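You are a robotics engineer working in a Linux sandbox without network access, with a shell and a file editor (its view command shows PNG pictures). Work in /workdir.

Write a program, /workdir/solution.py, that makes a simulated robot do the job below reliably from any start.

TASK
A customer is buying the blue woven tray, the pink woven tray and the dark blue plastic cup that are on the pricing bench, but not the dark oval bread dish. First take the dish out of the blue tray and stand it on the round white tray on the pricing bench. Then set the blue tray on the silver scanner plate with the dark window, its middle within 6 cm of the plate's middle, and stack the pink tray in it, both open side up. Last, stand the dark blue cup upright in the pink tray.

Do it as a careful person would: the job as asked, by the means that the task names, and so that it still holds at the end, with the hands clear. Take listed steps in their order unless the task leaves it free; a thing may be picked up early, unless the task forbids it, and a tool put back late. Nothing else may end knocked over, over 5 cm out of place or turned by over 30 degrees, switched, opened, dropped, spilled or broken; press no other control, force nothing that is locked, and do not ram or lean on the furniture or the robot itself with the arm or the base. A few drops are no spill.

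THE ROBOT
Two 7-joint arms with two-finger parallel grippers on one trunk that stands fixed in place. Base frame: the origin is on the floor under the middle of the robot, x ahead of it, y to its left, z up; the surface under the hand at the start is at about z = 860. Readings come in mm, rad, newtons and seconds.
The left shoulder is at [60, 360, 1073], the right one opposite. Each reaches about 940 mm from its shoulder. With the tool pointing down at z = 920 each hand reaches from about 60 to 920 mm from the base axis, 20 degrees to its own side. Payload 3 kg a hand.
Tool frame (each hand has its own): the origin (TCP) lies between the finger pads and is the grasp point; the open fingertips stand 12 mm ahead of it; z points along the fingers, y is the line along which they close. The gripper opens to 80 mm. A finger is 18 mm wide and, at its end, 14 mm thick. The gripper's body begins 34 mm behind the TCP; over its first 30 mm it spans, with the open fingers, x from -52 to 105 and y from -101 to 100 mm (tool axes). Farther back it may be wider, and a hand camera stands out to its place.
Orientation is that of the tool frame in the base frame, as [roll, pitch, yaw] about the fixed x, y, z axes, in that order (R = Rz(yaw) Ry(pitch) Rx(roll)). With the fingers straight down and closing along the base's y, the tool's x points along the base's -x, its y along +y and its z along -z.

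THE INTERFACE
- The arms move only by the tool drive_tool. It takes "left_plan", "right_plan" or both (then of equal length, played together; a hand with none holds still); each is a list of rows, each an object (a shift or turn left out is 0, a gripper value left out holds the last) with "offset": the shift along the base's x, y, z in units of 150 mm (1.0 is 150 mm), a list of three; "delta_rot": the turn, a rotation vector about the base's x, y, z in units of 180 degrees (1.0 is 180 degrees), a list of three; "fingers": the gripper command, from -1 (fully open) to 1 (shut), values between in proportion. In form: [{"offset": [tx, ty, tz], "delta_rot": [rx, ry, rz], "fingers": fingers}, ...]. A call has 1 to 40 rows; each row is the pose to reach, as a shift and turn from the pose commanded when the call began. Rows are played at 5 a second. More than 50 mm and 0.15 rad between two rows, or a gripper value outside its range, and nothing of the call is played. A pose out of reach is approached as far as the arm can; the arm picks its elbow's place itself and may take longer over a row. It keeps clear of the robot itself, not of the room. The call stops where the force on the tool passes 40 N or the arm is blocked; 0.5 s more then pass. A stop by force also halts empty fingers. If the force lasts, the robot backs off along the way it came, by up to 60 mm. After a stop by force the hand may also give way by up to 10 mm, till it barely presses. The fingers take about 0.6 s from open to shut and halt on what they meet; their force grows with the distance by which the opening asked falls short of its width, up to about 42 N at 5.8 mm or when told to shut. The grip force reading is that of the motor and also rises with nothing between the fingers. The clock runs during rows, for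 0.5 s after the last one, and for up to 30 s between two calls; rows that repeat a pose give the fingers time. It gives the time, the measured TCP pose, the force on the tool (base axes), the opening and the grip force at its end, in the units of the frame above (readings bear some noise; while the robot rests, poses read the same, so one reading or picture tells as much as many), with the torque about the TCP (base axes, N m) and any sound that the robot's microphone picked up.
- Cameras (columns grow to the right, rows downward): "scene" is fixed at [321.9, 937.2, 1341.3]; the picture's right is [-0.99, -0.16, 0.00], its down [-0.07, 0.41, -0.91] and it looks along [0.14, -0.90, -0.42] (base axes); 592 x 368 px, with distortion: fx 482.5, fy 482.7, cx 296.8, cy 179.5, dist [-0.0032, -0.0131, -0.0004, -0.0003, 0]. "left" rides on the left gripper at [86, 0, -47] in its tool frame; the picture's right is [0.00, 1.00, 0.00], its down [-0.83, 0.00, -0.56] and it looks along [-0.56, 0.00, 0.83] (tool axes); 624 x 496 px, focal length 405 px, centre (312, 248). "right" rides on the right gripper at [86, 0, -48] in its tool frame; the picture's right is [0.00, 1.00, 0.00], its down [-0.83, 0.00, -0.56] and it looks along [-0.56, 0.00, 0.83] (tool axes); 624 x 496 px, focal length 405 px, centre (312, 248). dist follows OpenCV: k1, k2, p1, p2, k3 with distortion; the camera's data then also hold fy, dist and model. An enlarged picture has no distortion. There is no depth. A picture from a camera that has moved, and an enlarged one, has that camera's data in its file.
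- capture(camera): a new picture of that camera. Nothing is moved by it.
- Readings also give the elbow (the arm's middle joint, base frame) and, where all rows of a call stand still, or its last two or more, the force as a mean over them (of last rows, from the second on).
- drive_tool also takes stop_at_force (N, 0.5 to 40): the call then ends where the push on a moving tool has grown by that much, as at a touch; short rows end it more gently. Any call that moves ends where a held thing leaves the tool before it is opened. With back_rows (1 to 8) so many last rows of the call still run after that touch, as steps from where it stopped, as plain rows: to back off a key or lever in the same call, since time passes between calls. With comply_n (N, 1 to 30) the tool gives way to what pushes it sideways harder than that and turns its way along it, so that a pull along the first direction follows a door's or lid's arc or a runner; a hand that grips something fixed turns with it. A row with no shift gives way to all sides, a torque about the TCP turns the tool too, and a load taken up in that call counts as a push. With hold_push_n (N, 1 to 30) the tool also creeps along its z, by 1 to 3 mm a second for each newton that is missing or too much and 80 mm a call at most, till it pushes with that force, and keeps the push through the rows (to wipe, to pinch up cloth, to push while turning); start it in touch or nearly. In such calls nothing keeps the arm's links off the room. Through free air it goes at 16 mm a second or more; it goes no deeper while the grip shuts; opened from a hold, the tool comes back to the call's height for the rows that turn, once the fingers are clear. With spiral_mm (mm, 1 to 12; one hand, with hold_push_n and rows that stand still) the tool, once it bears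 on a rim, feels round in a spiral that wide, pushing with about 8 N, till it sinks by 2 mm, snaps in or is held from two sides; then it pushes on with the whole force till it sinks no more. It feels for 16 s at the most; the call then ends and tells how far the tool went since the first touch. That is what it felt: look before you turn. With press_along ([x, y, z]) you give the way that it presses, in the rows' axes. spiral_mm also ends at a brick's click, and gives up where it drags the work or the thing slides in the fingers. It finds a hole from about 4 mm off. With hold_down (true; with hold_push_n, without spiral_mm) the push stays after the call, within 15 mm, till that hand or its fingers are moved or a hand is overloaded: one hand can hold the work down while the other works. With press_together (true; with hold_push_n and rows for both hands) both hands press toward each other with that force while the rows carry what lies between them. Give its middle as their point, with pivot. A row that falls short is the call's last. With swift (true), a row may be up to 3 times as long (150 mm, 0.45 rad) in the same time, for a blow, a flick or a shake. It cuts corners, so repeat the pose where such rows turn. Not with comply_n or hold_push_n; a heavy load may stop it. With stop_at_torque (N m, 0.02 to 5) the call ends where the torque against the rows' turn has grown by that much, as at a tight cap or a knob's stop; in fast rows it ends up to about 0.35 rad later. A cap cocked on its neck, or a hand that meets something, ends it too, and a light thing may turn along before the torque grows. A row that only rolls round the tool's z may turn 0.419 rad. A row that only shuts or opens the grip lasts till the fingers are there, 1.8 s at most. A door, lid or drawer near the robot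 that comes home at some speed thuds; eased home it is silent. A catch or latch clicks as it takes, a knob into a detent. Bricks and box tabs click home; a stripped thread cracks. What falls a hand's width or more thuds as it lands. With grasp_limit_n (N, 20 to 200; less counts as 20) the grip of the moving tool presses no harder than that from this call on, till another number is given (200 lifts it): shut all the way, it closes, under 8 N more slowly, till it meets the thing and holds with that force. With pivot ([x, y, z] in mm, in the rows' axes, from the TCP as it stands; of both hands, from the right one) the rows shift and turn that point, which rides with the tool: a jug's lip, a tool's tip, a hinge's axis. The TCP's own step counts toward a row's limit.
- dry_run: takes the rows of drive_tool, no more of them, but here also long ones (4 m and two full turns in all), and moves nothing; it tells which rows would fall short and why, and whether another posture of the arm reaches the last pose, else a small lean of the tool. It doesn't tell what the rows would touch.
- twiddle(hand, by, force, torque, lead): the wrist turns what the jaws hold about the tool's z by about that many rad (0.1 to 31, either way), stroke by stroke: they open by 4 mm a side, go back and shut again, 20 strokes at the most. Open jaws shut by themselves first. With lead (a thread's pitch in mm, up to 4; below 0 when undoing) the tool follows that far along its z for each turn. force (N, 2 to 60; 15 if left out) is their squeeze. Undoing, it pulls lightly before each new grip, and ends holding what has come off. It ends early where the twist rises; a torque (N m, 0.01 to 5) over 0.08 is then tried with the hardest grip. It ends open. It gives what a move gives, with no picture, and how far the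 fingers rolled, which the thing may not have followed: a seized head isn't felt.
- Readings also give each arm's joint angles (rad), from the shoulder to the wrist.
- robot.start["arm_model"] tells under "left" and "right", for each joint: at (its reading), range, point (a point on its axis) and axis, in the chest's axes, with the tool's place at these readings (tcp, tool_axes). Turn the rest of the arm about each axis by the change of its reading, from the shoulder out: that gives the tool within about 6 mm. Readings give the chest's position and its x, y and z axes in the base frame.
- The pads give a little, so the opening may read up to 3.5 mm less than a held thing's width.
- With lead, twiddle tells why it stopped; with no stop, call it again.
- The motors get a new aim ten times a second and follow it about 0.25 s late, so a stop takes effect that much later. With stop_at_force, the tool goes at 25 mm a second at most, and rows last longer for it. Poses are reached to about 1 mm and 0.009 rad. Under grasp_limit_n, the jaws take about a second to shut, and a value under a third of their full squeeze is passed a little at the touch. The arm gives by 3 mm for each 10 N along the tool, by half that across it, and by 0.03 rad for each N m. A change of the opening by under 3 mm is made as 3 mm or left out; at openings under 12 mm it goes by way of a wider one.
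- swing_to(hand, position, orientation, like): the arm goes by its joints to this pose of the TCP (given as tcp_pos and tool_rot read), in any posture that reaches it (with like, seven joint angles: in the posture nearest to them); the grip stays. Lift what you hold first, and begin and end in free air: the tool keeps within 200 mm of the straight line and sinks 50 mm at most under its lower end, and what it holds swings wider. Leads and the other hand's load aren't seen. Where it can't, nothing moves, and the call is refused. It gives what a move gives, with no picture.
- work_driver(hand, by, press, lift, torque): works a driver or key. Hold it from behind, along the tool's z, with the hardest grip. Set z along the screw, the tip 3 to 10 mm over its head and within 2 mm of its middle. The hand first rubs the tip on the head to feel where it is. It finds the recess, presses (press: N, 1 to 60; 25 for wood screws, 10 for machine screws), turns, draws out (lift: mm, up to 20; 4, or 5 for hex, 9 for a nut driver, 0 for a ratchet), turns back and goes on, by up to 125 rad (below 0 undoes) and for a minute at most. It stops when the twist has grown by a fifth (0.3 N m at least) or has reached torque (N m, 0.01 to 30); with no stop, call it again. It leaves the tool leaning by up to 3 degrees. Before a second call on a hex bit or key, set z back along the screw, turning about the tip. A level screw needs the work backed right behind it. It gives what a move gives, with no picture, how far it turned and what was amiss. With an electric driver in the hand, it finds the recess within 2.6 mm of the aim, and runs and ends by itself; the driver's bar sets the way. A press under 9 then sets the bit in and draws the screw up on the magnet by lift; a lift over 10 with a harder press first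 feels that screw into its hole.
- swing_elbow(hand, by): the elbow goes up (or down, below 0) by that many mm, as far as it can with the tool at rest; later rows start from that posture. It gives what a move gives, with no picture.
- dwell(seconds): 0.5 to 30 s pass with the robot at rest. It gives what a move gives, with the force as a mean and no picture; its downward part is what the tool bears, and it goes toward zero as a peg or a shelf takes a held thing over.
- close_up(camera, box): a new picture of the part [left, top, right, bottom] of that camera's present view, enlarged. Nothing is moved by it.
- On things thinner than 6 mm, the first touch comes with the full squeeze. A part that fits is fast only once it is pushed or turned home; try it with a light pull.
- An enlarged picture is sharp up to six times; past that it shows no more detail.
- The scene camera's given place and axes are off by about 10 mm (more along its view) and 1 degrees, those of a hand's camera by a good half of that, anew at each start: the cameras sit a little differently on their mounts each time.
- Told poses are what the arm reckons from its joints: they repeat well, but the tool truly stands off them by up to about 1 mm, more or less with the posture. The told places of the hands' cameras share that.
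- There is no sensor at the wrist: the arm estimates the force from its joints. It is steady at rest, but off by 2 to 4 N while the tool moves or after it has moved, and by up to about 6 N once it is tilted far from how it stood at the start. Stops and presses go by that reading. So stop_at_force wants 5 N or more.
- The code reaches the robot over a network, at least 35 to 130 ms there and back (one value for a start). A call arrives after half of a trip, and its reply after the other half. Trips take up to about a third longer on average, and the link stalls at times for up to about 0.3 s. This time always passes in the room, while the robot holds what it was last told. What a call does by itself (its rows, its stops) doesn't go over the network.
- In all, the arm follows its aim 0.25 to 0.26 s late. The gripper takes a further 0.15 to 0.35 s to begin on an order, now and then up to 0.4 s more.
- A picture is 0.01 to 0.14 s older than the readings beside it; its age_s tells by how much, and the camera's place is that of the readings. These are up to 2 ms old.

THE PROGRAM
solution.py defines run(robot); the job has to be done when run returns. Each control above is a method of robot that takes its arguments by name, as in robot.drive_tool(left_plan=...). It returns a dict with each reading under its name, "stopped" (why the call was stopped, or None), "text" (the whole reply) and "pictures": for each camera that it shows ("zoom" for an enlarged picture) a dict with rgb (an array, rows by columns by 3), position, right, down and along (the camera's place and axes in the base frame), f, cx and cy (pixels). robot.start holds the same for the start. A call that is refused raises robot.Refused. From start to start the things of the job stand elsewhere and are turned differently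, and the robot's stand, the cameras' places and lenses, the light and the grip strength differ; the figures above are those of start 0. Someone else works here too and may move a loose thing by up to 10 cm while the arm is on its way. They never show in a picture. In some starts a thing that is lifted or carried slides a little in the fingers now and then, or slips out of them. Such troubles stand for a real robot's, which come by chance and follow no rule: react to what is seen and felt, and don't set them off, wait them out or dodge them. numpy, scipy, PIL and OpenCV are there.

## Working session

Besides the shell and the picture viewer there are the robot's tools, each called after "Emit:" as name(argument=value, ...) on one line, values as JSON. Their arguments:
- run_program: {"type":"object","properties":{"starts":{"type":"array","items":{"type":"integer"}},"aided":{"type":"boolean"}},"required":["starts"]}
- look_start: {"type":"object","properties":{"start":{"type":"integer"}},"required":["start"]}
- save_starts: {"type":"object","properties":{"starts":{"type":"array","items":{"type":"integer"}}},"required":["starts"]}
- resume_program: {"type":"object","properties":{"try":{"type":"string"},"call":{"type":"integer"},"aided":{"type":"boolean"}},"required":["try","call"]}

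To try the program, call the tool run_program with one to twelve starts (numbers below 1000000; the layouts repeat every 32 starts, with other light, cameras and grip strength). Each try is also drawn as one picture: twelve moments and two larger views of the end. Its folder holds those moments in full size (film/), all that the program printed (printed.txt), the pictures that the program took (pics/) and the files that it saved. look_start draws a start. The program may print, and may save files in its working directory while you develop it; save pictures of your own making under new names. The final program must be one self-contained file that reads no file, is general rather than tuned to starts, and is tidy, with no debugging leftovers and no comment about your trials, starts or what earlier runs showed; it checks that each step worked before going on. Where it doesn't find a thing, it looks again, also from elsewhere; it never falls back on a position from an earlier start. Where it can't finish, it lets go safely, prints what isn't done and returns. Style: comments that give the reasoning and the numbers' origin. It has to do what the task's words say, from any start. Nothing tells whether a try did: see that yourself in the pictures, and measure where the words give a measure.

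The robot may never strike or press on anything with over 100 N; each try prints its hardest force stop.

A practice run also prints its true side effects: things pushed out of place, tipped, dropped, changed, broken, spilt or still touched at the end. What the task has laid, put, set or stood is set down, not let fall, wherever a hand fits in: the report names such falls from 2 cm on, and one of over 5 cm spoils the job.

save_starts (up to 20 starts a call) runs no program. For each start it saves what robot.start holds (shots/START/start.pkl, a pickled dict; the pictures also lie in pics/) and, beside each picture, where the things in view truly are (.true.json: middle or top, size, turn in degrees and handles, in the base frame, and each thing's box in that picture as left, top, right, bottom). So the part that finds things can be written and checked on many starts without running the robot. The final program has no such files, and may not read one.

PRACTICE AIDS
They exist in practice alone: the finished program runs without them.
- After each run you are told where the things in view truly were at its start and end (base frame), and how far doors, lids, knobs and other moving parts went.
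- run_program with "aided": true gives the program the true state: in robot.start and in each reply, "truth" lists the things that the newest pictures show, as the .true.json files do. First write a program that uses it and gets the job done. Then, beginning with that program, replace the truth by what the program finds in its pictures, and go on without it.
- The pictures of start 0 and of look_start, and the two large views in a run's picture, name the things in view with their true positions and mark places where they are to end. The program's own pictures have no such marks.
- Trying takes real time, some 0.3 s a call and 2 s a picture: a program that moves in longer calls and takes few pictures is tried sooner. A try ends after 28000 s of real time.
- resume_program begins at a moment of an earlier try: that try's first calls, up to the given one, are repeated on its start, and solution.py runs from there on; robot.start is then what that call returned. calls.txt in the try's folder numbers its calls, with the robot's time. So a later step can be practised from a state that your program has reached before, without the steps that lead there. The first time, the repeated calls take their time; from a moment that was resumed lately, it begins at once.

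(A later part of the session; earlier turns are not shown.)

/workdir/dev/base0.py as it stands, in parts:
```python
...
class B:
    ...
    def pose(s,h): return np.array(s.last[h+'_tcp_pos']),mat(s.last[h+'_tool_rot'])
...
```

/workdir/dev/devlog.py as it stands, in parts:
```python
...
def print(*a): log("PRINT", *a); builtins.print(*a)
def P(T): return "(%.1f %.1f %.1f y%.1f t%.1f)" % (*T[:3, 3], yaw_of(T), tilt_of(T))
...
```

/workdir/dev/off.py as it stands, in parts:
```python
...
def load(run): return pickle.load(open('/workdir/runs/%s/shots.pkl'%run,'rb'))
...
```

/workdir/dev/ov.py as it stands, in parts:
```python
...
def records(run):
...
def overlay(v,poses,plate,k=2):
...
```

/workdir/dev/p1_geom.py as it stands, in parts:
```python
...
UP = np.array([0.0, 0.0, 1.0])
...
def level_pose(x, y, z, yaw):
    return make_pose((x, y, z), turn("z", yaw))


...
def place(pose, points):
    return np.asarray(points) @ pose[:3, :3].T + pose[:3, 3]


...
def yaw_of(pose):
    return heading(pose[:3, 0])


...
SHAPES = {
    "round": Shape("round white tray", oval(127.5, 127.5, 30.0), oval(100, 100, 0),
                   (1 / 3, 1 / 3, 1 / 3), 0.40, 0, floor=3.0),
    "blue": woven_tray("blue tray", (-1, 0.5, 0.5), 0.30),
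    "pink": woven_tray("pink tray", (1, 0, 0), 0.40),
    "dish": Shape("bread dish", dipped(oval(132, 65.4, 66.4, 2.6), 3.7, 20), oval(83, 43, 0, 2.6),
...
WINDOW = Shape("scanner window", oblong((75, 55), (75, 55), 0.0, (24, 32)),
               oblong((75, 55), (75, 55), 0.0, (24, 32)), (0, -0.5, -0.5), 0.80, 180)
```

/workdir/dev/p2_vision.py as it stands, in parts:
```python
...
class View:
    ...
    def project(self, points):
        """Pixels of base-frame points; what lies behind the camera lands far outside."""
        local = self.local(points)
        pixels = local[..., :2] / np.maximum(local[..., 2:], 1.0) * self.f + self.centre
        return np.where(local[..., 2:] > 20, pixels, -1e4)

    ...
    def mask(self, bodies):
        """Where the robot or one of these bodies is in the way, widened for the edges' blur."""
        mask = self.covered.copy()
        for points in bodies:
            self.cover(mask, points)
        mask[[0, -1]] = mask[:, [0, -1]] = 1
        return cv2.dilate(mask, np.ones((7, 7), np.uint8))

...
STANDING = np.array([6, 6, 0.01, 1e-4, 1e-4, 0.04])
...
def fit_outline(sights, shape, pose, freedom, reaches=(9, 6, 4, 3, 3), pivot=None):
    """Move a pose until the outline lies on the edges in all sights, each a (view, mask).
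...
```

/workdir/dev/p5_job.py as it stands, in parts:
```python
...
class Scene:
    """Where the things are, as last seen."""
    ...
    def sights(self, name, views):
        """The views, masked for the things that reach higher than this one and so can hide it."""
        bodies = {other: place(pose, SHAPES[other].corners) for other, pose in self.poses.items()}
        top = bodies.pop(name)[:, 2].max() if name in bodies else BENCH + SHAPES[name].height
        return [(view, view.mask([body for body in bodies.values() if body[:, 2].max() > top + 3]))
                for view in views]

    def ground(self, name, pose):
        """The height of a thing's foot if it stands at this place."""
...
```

```bash
cd /workdir; cat dev/ov.py dev/off.py dev/t8.py; grep -n "see#" runs/011_start2/out.txt | sed -n 6,9p | cut -c1-250; python3 dev/ov.py 011_start2 39 39
```

```text
# overlay: python3 ov.py run n [n...]  (n = call number of the update)
exec(open('/workdir/dev/off.py').read())
def records(run):
    S=load(run); shots=[s for s in S if 'pic' in s]
    def views(rec,key):
        out=[]
        for T in rec[key]:
            s=[s for s in shots if s['n']<=rec['n'] and np.allclose(s['pic']['position'],T[:3,3],atol=1e-6)][-1]
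            v=view_of(s,rec['mount'][s['cam']]); v.shot=s; out.append(v)
        return out
    return [(r,views(r,'update' if 'update' in r else 'grip')) for r in S if 'pic' not in r]
def overlay(v,poses,plate,k=2):
    im=cv2.resize(v.shot['pic']['rgb'][...,::-1],None,fx=k,fy=k,interpolation=cv2.INTER_CUBIC)
    sc=Scene(plate); sc.poses=dict(poses)
    cs,_=cv2.findContours(v.covered,cv2.RETR_LIST,cv2.CHAIN_APPROX_SIMPLE); cv2.drawContours(im,[c*k for c in cs],-1,(0,255,255),1)
    for n,p in poses.items():
        _,m=sc.sights(n,[v])[0]
        pts,px,nm,_=outline_pixels(v,m,SHAPES[n],p)
        if len(px)<3: continue
        ms,st=match_edges(v,SHAPES[n],px,nm,3)
        for q,a,b in zip(px,ms,st): cv2.circle(im,tuple(int(round(x)) for x in (q+.5)*k-.5),1,(0,255,0) if b and abs(a)<1.7 else (0,0,255),-1)
    return im
if __name__=='__main__':
    R=records(sys.argv[1]); ims=[]
    for n in map(int,sys.argv[2:]):
        r,vs=[x for x in R if x[0]['n']==n and 'update' in x[0]][-1]
        ims.append(np.hstack([cv2.resize(overlay(v,{**r['before'],**r['after']},r['plate']),None,fx=.75,fy=.75,interpolation=cv2.INTER_AREA) for v in vs[-2:]]))
    cv2.imwrite('/workdir/view/ov.png',np.vstack(ims))
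# offline helpers: rebuild masked views from a run's shots.pkl
import os,pickle,time,sys
_d=os.path.dirname(os.path.abspath(__file__)) if '__file__' in globals() else '/workdir/dev'
for _p in ('p1_geom.py','p2_vision.py','p3_arms.py','p4_plan.py','p5_job.py'):
    if os.path.exists('/workdir/dev/'+_p): exec(compile(open('/workdir/dev/'+_p).read(),'/workdir/dev/'+_p,'exec'))
np.set_printoptions(precision=2,suppress=True,linewidth=200)
def P(T): return "(%.1f %.1f %.1f y%.1f t%.1f)" % (*T[:3, 3], yaw_of(T), tilt_of(T))
class _Fake:
    def __init__(s,shot): s.start=shot['read']; s.shot=shot
    def capture(s,camera): return {'pictures':{camera:s.shot['pic']}}
def view_of(shot,mount=np.zeros(6)):
    a=Arms(_Fake(shot)); a.mount[shot['cam']]=mount
    return a.look(shot['cam'])
def load(run): return pickle.load(open('/workdir/runs/%s/shots.pkl'%run,'rb'))
def truth_poses(truth):
    out={}
    for t in truth:
        n=t['name']
        if n=='scanner plate': out['plate']=level_pose(*t['top'],0)
        elif n=='bread dish': out['dish']=level_pose(*t['centre'][:2],t['foot_top_z'][0],t['yaw'])
        elif n=='round tray': out['round']=level_pose(*t['centre'][:2],t['foot_top_z'][0],0)
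        elif n=='plastic cup': out['cup']=level_pose(*t['centre'][:2],t['foot_top_z'][0],0)
        elif n=='woven tray': out['blue' if t['centre'][1]<-200 else 'pink']=level_pose(*t['centre'][:2],t['foot_top_z'][0],t['yaw']+90)
    return out
# replay recorded updates: standing vs free support
__name__='x'
exec(open('/workdir/dev/ov.py').read())
R=records(sys.argv[1]); names=sys.argv[2].split(',')
for r,views in R:
    if 'update' not in r: continue
    sc=Scene(r['plate']); sc.poses={**r['after'],**r['before']}
    out=[]
    for n in names:
        if n not in sc.poses or n==r['held']: continue
        g=sc.poses[n]; g=level_pose(*g[:2,3],sc.ground(n,g),yaw_of(g)); sc.poses[n]=g; ss=sc.sights(n,views)
        a=fit_outline(ss,SHAPES[n],g,STANDING); b=fit_outline(ss,SHAPES[n],g,ANY_POSE)
        per=[fit_outline([s],SHAPES[n],a.pose,STANDING*1e-3,(3,)) for s in ss]
        out.append('%s %s %.2f %s / %s %.2f'%(n,P(a.pose),a.support,[(round(float(p.shown),2),round(float(p.support),2)) for p in per],P(b.pose),b.support))
    print(r['n'],*out)
26: see#39 round 399,-100,859 y0 t2 [0.74 0.91] | blue 549,-411,860 y0 t0 [1.00 0.98] | pink 538,293,860 y88 t0 [0.98 0.99] | dish 378,-100,873 y89 t11 [1.00 0.83] | cup 307,238,860 y-0 t0 [1.00 0.96]
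31: see#44 round 401,-100,860 y0 t0 [0.68 1.00] | blue 552,-411,860 y0 t0 [0.46 1.00] | pink 537,293,860 y88 t0 [0.43 1.00] | dish 384,-99,862 y90 t0 [0.70 0.79] | cup 306,238,860 y-0 t0 [0.56 1.00]
36: see#49 round 399,-100,860 y0 t0 [0.72 0.99] | blue 549,-411,860 y0 t0 [1.00 0.98] | pink 538,293,860 y88 t0 [0.98 1.00] | dish 382,-98,863 y89 t0 [1.00 0.76] | cup 307,237,860 y-0 t0 [1.00 0.99]
41: see#54 round 401,-100,860 y0 t0 [0.76 1.00] | blue 551,-410,860 y-0 t0 [0.45 0.93] | pink 537,293,860 y88 t0 [0.35 1.00] | dish 383,-100,863 y90 t0 [1.00 0.83]
```

```bash
cd /workdir; cat > dev/zoom.py <<'E'
# zoomed overlay of one thing in a standing pose: python3 zoom.py name run:n [run:n ...]
__name__='x'
exec(open('/workdir/dev/ov.py').read())
name=sys.argv[1]; tiles=[]
for a in sys.argv[2:]:
    run,n=a.split(':'); r,vs=[x for x in records(run) if x[0]['n']==int(n) and 'update' in x[0]][-1]
    sc=Scene(r['plate']); sc.poses={**r['before'],**r['after']}
    g=sc.poses[name]; g=level_pose(*place(g,UP*30)[:2],sc.ground(name,g),yaw_of(g)); sc.poses[name]=g
    f=fit_outline(sc.sights(name,vs),SHAPES[name],g,STANDING); sc.poses[name]=f.pose; print(P(f.pose),f.support)
    for v in vs[-2:]:
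        k=4; im=overlay(v,sc.poses,r['plate'],k); px=v.project(place(f.pose,SHAPES[name].corners))*k
        lo=np.clip(px.min(0)-60,0,None).astype(int); hi=(px.max(0)+60).astype(int)
        c=im[lo[1]:hi[1],lo[0]:hi[0]]
        if c.size==0: c=np.zeros((10,10,3),np.uint8)
        s=min(760/c.shape[1],420/c.shape[0]); c=cv2.resize(c,None,fx=s,fy=s,interpolation=cv2.INTER_AREA)
        t=np.zeros((420,760,3),np.uint8); t[:c.shape[0],:c.shape[1]]=c[:420,:760]; tiles.append(t)
cv2.imwrite('/workdir/view/ov.png',np.vstack([np.hstack(tiles[i:i+2]) for i in range(0,len(tiles),2)]))
E
python3 dev/zoom.py dish 011_start2:39 011_start5:71
```

```text
(381.2 -98.1 862.1 y89.3 t0.0) 0.6353591160220995
(462.3 -144.4 863.0 y92.7 t0.0) 0.4166666666666667
```

View /workdir/view/ov.png

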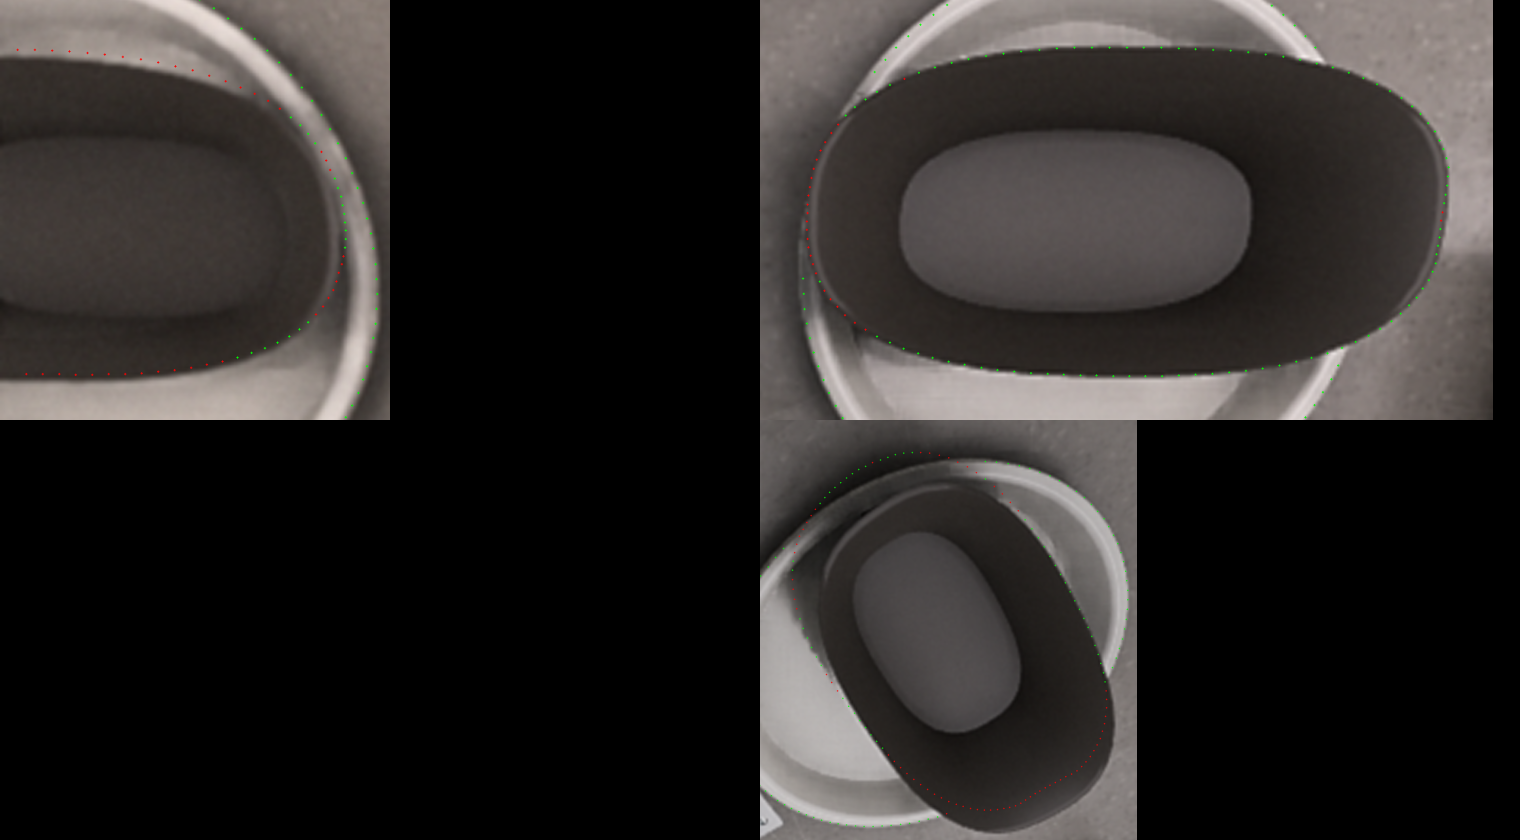

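```bash
cd /workdir; cat > dev/t9.py <<'E'
# per view: how far would the camera have to be turned for all things to fit (residual of each picture)
__name__='x'
exec(open('/workdir/dev/ov.py').read())
for run in sys.argv[1:]:
  R=records(run); print(run, {h:(m[:3].round(1).tolist(),np.degrees(m[3:]).round(2).tolist()) for h,m in R[0][0]['mount'].items()})
  done=set()
  for r,views in R:
    if 'update' not in r: continue
    for v in views:
        if v.shot['n'] in done: continue
        done.add(v.shot['n']); out=[]
        sc=Scene(r['plate']); sc.poses={**r['after']}
        f=fit_outline([(v,v.mask([place(p,SHAPES[n].corners) for n,p in sc.poses.items()]))],WINDOW,r['plate'],STANDING)
        if f.shown>.5 and f.support>.7: out.append('win %s'%(f.pose[:2,3]-r['plate'][:2,3]).round(1))
        for t in v.shot['truth'] or []:
            n={'bread dish':'dish','round tray':'round','plastic cup':'cup'}.get(t['name'])
            if n and n in sc.poses and n!=r['held']:
                g=level_pose(*t['centre'][:2],t['foot_top_z'][0],t['yaw'])
                f=fit_outline(sc.sights(n,[v]),SHAPES[n],g,STANDING)
                if f.shown>.3: out.append('%s %s %.2f'%(n,(f.pose[:2,3]-g[:2,3]).round(1),f.support))
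        p=v.shot['pic']
        print(v.shot['n'],v.shot['cam'][0],p['position'].round(0) if hasattr(p['position'],'round') else p['position'],'age',p.get('age_s'),*out)
E
python3 dev/t9.py 011_start2 | head -30
```

```text
011_start2 {'left': ([-1.2, 3.9, -4.2], [0.65, 0.26, -0.21]), 'right': ([1.2, 1.6, 14.4], [-0.32, 0.13, 0.12])}
17 l [ 401.  300. 1470.] age 0.028 round [1.3 0.2] 1.00 cup [ 0.7 -0.5] 0.97
18 r [ 399. -301. 1470.] age 0.018 win [-0.8 -0.5] dish [-0.8 -1.6] 1.00 round [-1.2 -0.8] 1.00
22 l [ 330.  229. 1420.] age 0.023 dish [2.5 0.2] 0.96 round [ 1.1 -0.1] 1.00 cup [ 0.7 -0.2] 1.00
23 r [ 464. -504. 1036.] age 0.024 dish [ 0.5 -0.7] 1.00
27 l [ 330.  229. 1420.] age 0.018 round [ 1.1 -0.1] 1.00 cup [ 0.7 -0.2] 1.00
28 r [ 467. -495.  995.] age 0.031
30 l [ 330.  229. 1420.] age 0.026 round [1.  0.5] 1.00 cup [ 0.7 -0.2] 1.00
31 r [ 466. -186. 1011.] age 0.04
38 l [ 400.  300. 1470.] age 0.034 dish [1.1 0.5] 0.79 round [1.4 0.9] 1.00 cup [ 0.9 -0.2] 0.96
39 r [ 400. -301. 1470.] age 0.015 win [-1.1 -0.1] dish [-1.7  0.3] 0.78 round [-1.5 -0.5] 1.00
43 l [ 330.  230. 1421.] age 0.025 dish [ 0.6 -0.5] 0.85 round [1.  0.2] 1.00 cup [ 0.4 -0.3] 1.00
44 r [ 278. -170. 1058.] age 0.015 dish [-0.1  0.1] 0.71 round [-0.  -0.7] 1.00
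48 l [ 401.  300. 1469.] age 0.017 dish [0.9 0.4] 0.80 round [1.2 0.8] 1.00 cup [ 0.7 -0.7] 0.99
49 r [ 400. -302. 1470.] age 0.02 win [-0.4 -0. ] dish [-1.2  0.3] 0.81 round [-0.9 -0.3] 1.00
53 l [ 501.  214. 1421.] age 0.018 win [1.  0.4] dish [ 0.3 -1.3] 0.83 round [0.7 0. ] 1.00
54 r [ 463. -591. 1015.] age 0.031
58 l [ 501.  214. 1421.] age 0.016 win [1.  0.4] dish [ 0.3 -1.3] 0.86 round [0.7 0. ] 1.00
59 r [ 465. -559.  982.] age 0.039
61 l [ 501.  214. 1421.] age 0.045 dish [ 0.2 -1.4] 0.93 round [0.6 0. ] 1.00
62 r [ 558.  -72. 1028.] age 0.045
69 l [ 401.  300. 1470.] age 0.024 dish [ 1.1 -0.4] 0.76 round [1.4 1. ] 1.00 cup [ 0.9 -0.5] 0.96
70 r [ 400. -300. 1470.] age 0.028 dish [-1.3  0.1] 0.80 round [-1.1 -0.5] 0.99
74 l [ 714.  200. 1014.] age 0.047
75 r [ 500. -447. 1420.] age 0.037 dish [-2.   0.4] 0.76 round [-1.5 -0.4] 0.96 cup [-1.3  1.5] 0.26 cup [0. 0.] 0.00
79 l [682. 201. 981.] age 0.031
80 r [ 500. -447. 1420.] age 0.031 dish [-2.   0.4] 0.74 round [-1.5 -0.3] 0.95 cup [-1.3  1.4] 0.24 cup [0. 0.] 0.00
83 l [ 555.  -72. 1034.] age 0.031
84 r [ 500. -447. 1420.] age 0.045 dish [-2.2  4.1] 0.62 round [-1.4 -0.2] 0.88
91 l [ 401.  300. 1470.] age 0.02 dish [0.9 0.1] 0.80 round [1.  0.4] 1.00 cup [ 0.5 -0.7] 0.94
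```

```bash
cd /workdir/runs; grep -l "can't take that pose" 011*/out.txt; sed -n 53,58p 011_start3/calls.txt | cut -c1-400; python3 - <<'E'
import pickle,numpy as np
for r in ('011_start3','011_start8','011_start9','011_start5'):
    sh=pickle.load(open(r+'/shots.pkl','rb'))
    print(r)
    for x in sh:
        if 'read' in x and x['pic']['position'][2]>1460 and x['n']>16: print(' ',x['n'],x['cam'],x['read'][x['cam']+'_tool_rot'],x['read'][x['cam']+'_joint angles'])
E
```

```text
011_start3/out.txt
011_start9/out.txt
53 86.3 s drive_tool
54 87.9 s drive_tool
55 90.6 s drive_tool
56 92.0 s drive_tool
57 93.5 s drive_tool
58 96.9 s drive_tool
011_start3
  17 left [-3.138, -0.38, 3.138] [0.185, 0.23, -0.112, 0.84, 0.086, 2.45, 0.122]
  18 right [-3.14, -0.384, 3.14] [0.106, 0.234, 0.0, 0.834, 0.061, 2.454, 0.148]
  38 left [-3.14, -0.382, -3.142] [0.175, 0.229, -0.096, 0.845, 0.082, 2.449, 0.129]
  39 right [3.138, -0.388, 3.14] [0.038, 0.237, 0.089, 0.834, 0.051, 2.456, 0.164]
  59 left [-3.138, -0.384, 3.14] [0.162, 0.237, -0.084, 0.831, 0.082, 2.456, 0.131]
  60 right [-3.096, -0.38, -3.14] [-0.037, 0.241, 0.236, 0.833, -0.044, 2.457, 0.162]
  80 left [3.14, -0.384, -3.138] [0.103, 0.234, 0.003, 0.834, 0.061, 2.454, 0.148]
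  81 right [-3.091, -0.383, -3.131] [-0.031, 0.243, 0.234, 0.831, -0.052, 2.459, 0.154]
  90 left [3.14, -0.385, -3.14] [0.126, 0.239, -0.028, 0.827, 0.066, 2.457, 0.141]
  91 right [-3.091, -0.384, -3.136] [-0.028, 0.251, 0.23, 0.817, -0.049, 2.468, 0.159]
  111 left [-3.14, -0.382, -3.141] [0.024, 0.234, 0.108, 0.836, 0.042, 2.452, 0.162]
  112 right [-3.089, -0.386, -3.134] [-0.024, 0.253, 0.229, 0.813, -0.052, 2.471, 0.155]
011_start8
  17 left [3.141, -0.385, -3.141] [0.314, 0.003, -0.199, 1.155, 0.063, 2.365, 0.152]
  18 right [3.138, -0.384, -3.138] [0.119, 0.002, -0.003, 1.157, 0.065, 2.363, 0.15]
  38 left [-3.14, -0.386, 3.138] [0.356, 0.002, -0.239, 1.157, 0.063, 2.365, 0.148]
  39 right [3.142, -0.386, 3.138] [0.056, 0.003, 0.058, 1.155, 0.063, 2.365, 0.154]
  59 left [3.14, -0.381, -3.14] [0.332, -0.002, -0.213, 1.162, 0.059, 2.358, 0.154]
  60 right [3.142, -0.382, -3.14] [-0.047, 0.0, 0.162, 1.159, 0.061, 2.361, 0.148]
  81 left [-3.138, -0.386, 3.14] [0.148, 0.0, -0.033, 1.161, 0.065, 2.363, 0.15]
  82 right [-3.142, -0.38, 3.142] [-0.038, 0.0, 0.155, 1.157, 0.063, 2.361, 0.152]
  93 left [-3.138, -0.384, 3.14] [0.168, 0.0, -0.052, 1.159, 0.066, 2.361, 0.152]
  94 right [3.141, -0.384, -3.14] [-0.033, 0.003, 0.148, 1.154, 0.061, 2.365, 0.15]
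  114 left [-3.14, -0.386, 3.138] [-0.005, 0.003, 0.122, 1.157, 0.063, 2.365, 0.15]
  115 right [-3.138, -0.383, -3.138] [-0.024, 0.003, 0.145, 1.154, 0.056, 2.365, 0.148]
  132 left [3.14, -0.382, 3.138] [-0.002, -0.002, 0.12, 1.162, 0.058, 2.36, 0.147]
  133 right [-3.14, -0.381, -3.138] [0.304, -0.005, -0.183, 1.168, 0.058, 2.356, 0.148]
011_start9
  17 left [-3.141, -0.382, -3.14] [0.175, 0.236, -0.098, 0.834, 0.08, 2.452, 0.129]
  18 right [-3.141, -0.386, 3.14] [0.084, 0.243, 0.031, 0.824, 0.058, 2.459, 0.154]
  38 left [-3.141, -0.387, -3.14] [0.159, 0.244, -0.079, 0.822, 0.08, 2.463, 0.134]
  39 right [-3.142, -0.384, -3.138] [0.065, 0.241, 0.058, 0.824, 0.049, 2.457, 0.152]
  60 left [-3.14, -0.386, -3.141] [0.15, 0.243, -0.066, 0.822, 0.079, 2.459, 0.134]
  61 right [-3.088, -0.38, -3.141] [-0.014, 0.25, 0.211, 0.817, -0.051, 2.464, 0.159]
  81 left [3.141, -0.383, -3.141] [0.22, 0.239, -0.159, 0.831, 0.093, 2.456, 0.117]
  82 right [-3.089, -0.382, -3.136] [-0.016, 0.25, 0.213, 0.819, -0.049, 2.464, 0.154]
  102 left [-3.138, -0.388, 3.142] [-0.531, 0.346, 0.979, 0.817, -0.178, 2.471, 0.353]
  103 right [-3.091, -0.381, -3.133] [-0.016, 0.244, 0.213, 0.824, -0.049, 2.461, 0.15]
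011_start5
  17 left [3.142, -0.386, -3.14] [0.236, 0.293, -0.073, 0.747, 0.134, 2.478, 0.255]
  18 right [3.142, -0.386, -3.139] [0.054, 0.222, -0.047, 0.852, 0.017, 2.454, 0.016]
  38 left [-3.138, -0.382, -3.141] [0.225, 0.288, -0.058, 0.756, 0.133, 2.473, 0.257]
  39 right [3.14, -0.384, 3.138] [-0.023, 0.222, 0.051, 0.852, 0.003, 2.452, 0.037]
  60 left [3.14, -0.384, 3.142] [0.22, 0.293, -0.045, 0.747, 0.124, 2.478, 0.257]
  61 right [-3.14, -0.382, 3.138] [2.527, -0.311, -2.21, 0.845, -0.197, 2.466, 0.211]
  76 left [-3.141, -0.386, 3.14] [0.438, 0.307, -0.386, 0.744, 0.215, 2.489, 0.19]
  77 right [-3.135, -0.38, 3.139] [2.475, -0.328, -2.112, 0.85, -0.234, 2.468, 0.234]
  100 left [3.14, -0.393, -3.141] [0.393, 0.321, -0.325, 0.714, 0.208, 2.506, 0.206]
  101 right [-3.138, -0.384, 3.142] [2.433, -0.36, -2.021, 0.845, -0.265, 2.477, 0.264]
  143 left [-3.138, -0.389, 3.14] [0.627, 0.375, -0.761, 0.698, 0.36, 2.531, 0.108]
  144 right [-3.14, -0.384, 3.14] [2.44, -0.363, -2.025, 0.84, -0.265, 2.48, 0.267]
```

```bash
cd /workdir; cp solution.py dev/last_dev_solution.py; cat > solution.py <<'E'
def run(robot):
    print(robot.start["text"][:600])
    r = robot.drive_tool(left_plan=[{"offset":[-0.1*k,0,0.25*k],"fingers":-0.2} for k in range(1,5)])
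    r = robot.dwell(seconds=2)
E
sed -n 70,74p runs/011_start5/calls.txt | cut -c1-200
```

```text
70 116.8 s capture
71 116.9 s capture
72 120.0 s drive_tool
73 121.6 s drive_tool
74 123.6 s drive_tool
```

Emit:
resume_program(try="011_start5", call=72)

```text
start 5: the program ran to its end; ended at 124 s after 2 calls; force stops 0; side effects: none; picture: runs/012_start5/film.png
truly, at the start (base frame, mm): bread dish middle [600.0, -460.0, 898.0], turned 0.0 degrees; round tray middle [484.0, -126.0, 876.0], turned -99.0 degrees; woven tray middle [600.0, -460.0, 891.0], turned -90.0 degrees; scanner plate top [760.0, -150.0, 862.0], turned -90.0 degrees; woven tray middle [568.0, 360.0, 891.0], turned 1.0 degrees; plastic cup middle [364.0, 243.0, 910.0], turned -53.0 degrees; new tray top [568.0, 360.0, 864.0], turned 1.0 degrees; barcode scanner trigger middle [1006.0, 25.0, 985.0], turned to -0.0 degrees (shut 0.0, open 12.0); lid middle [1055.0, 200.0, 1027.0], turned -80.0 degrees; barcode scanner middle [1040.0, 25.0, 956.0], turned -90.0 degrees; glass storage jar middle [1055.0, 200.0, 942.0], turned -80.0 degrees
truly, at the end (base frame, mm): bread dish middle [462.0, -123.0, 897.0], turned 90.0 degrees; round tray middle [484.0, -126.0, 876.0], turned -99.0 degrees; woven tray middle [791.0, -149.0, 894.0], turned -180.0 degrees; scanner plate top [760.0, -150.0, 862.0], turned -90.0 degrees; woven tray middle [609.0, 283.0, 892.0], turned 6.0 degrees; plastic cup middle [364.0, 243.0, 910.0], turned -53.0 degrees; new tray top [609.0, 283.0, 864.0], turned 6.0 degrees
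truly, parts that move: barcode scanner trigger turns from 0 (shut) to 12 (open) degrees: -0 at the start, -0 to -0 on the way, -0 at the end; print key slides from 0 (shut) to 3 (open) mm: -0 at the start, -0 to -0 on the way, -0 at the end; printer lid turns from 0 (shut) to 95 (open) degrees: -0 at the start, -0 to -0 on the way, -0 at the end; price checker switch turns from -12 (shut) to 12 (open) degrees: 12 at the start, 12 to 12 on the way, 12 at the end; clear key slides from 0 (shut) to 3 (open) mm: -0 at the start, -0 to -0 on the way, -0 at the end; top label chest drawer slides from 0 (shut) to 655 (open) mm: 0 at the start, 0 to 0 on the way, 0 at the end; second label chest drawer slides from 0 (shut) to 655 (open) mm: 0 at the start, 0 to 0 on the way, 0 at the end
time_s: 120.0
left_tcp_pos: [490.3, 244.8, 993.9]
left_tool_rot: [2.691, 0.015, 1.587]
left_contact_force: [-1.8, 1.0, 0.3]
left_torque: [-0.09, -0.17, -0.1]
left_opening: 0.0
left_gripper_force: 22.1
left_joint angles: [0.745, -0.354, -0.567, 2.747, -0.826, 0.346, -0.651]
left_elbow: [57.9, 423.1, 1393.8]
right_tcp_pos: [558.4, -410.8, 1379.2]
right_tool_rot: [-3.128, 0.08, -2.281]
right_contact_force: [-1.3, 1.3, 0.8]
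right_torque: [0.01, -0.11, -0.01]
right_opening: 80.0
right_gripper_force: 0.1
right_joint angles: [2.159, 0.122, -2.377, 1.374, 0.154, 1.803, -1.04]
right_elbow: [118.9, -344
```

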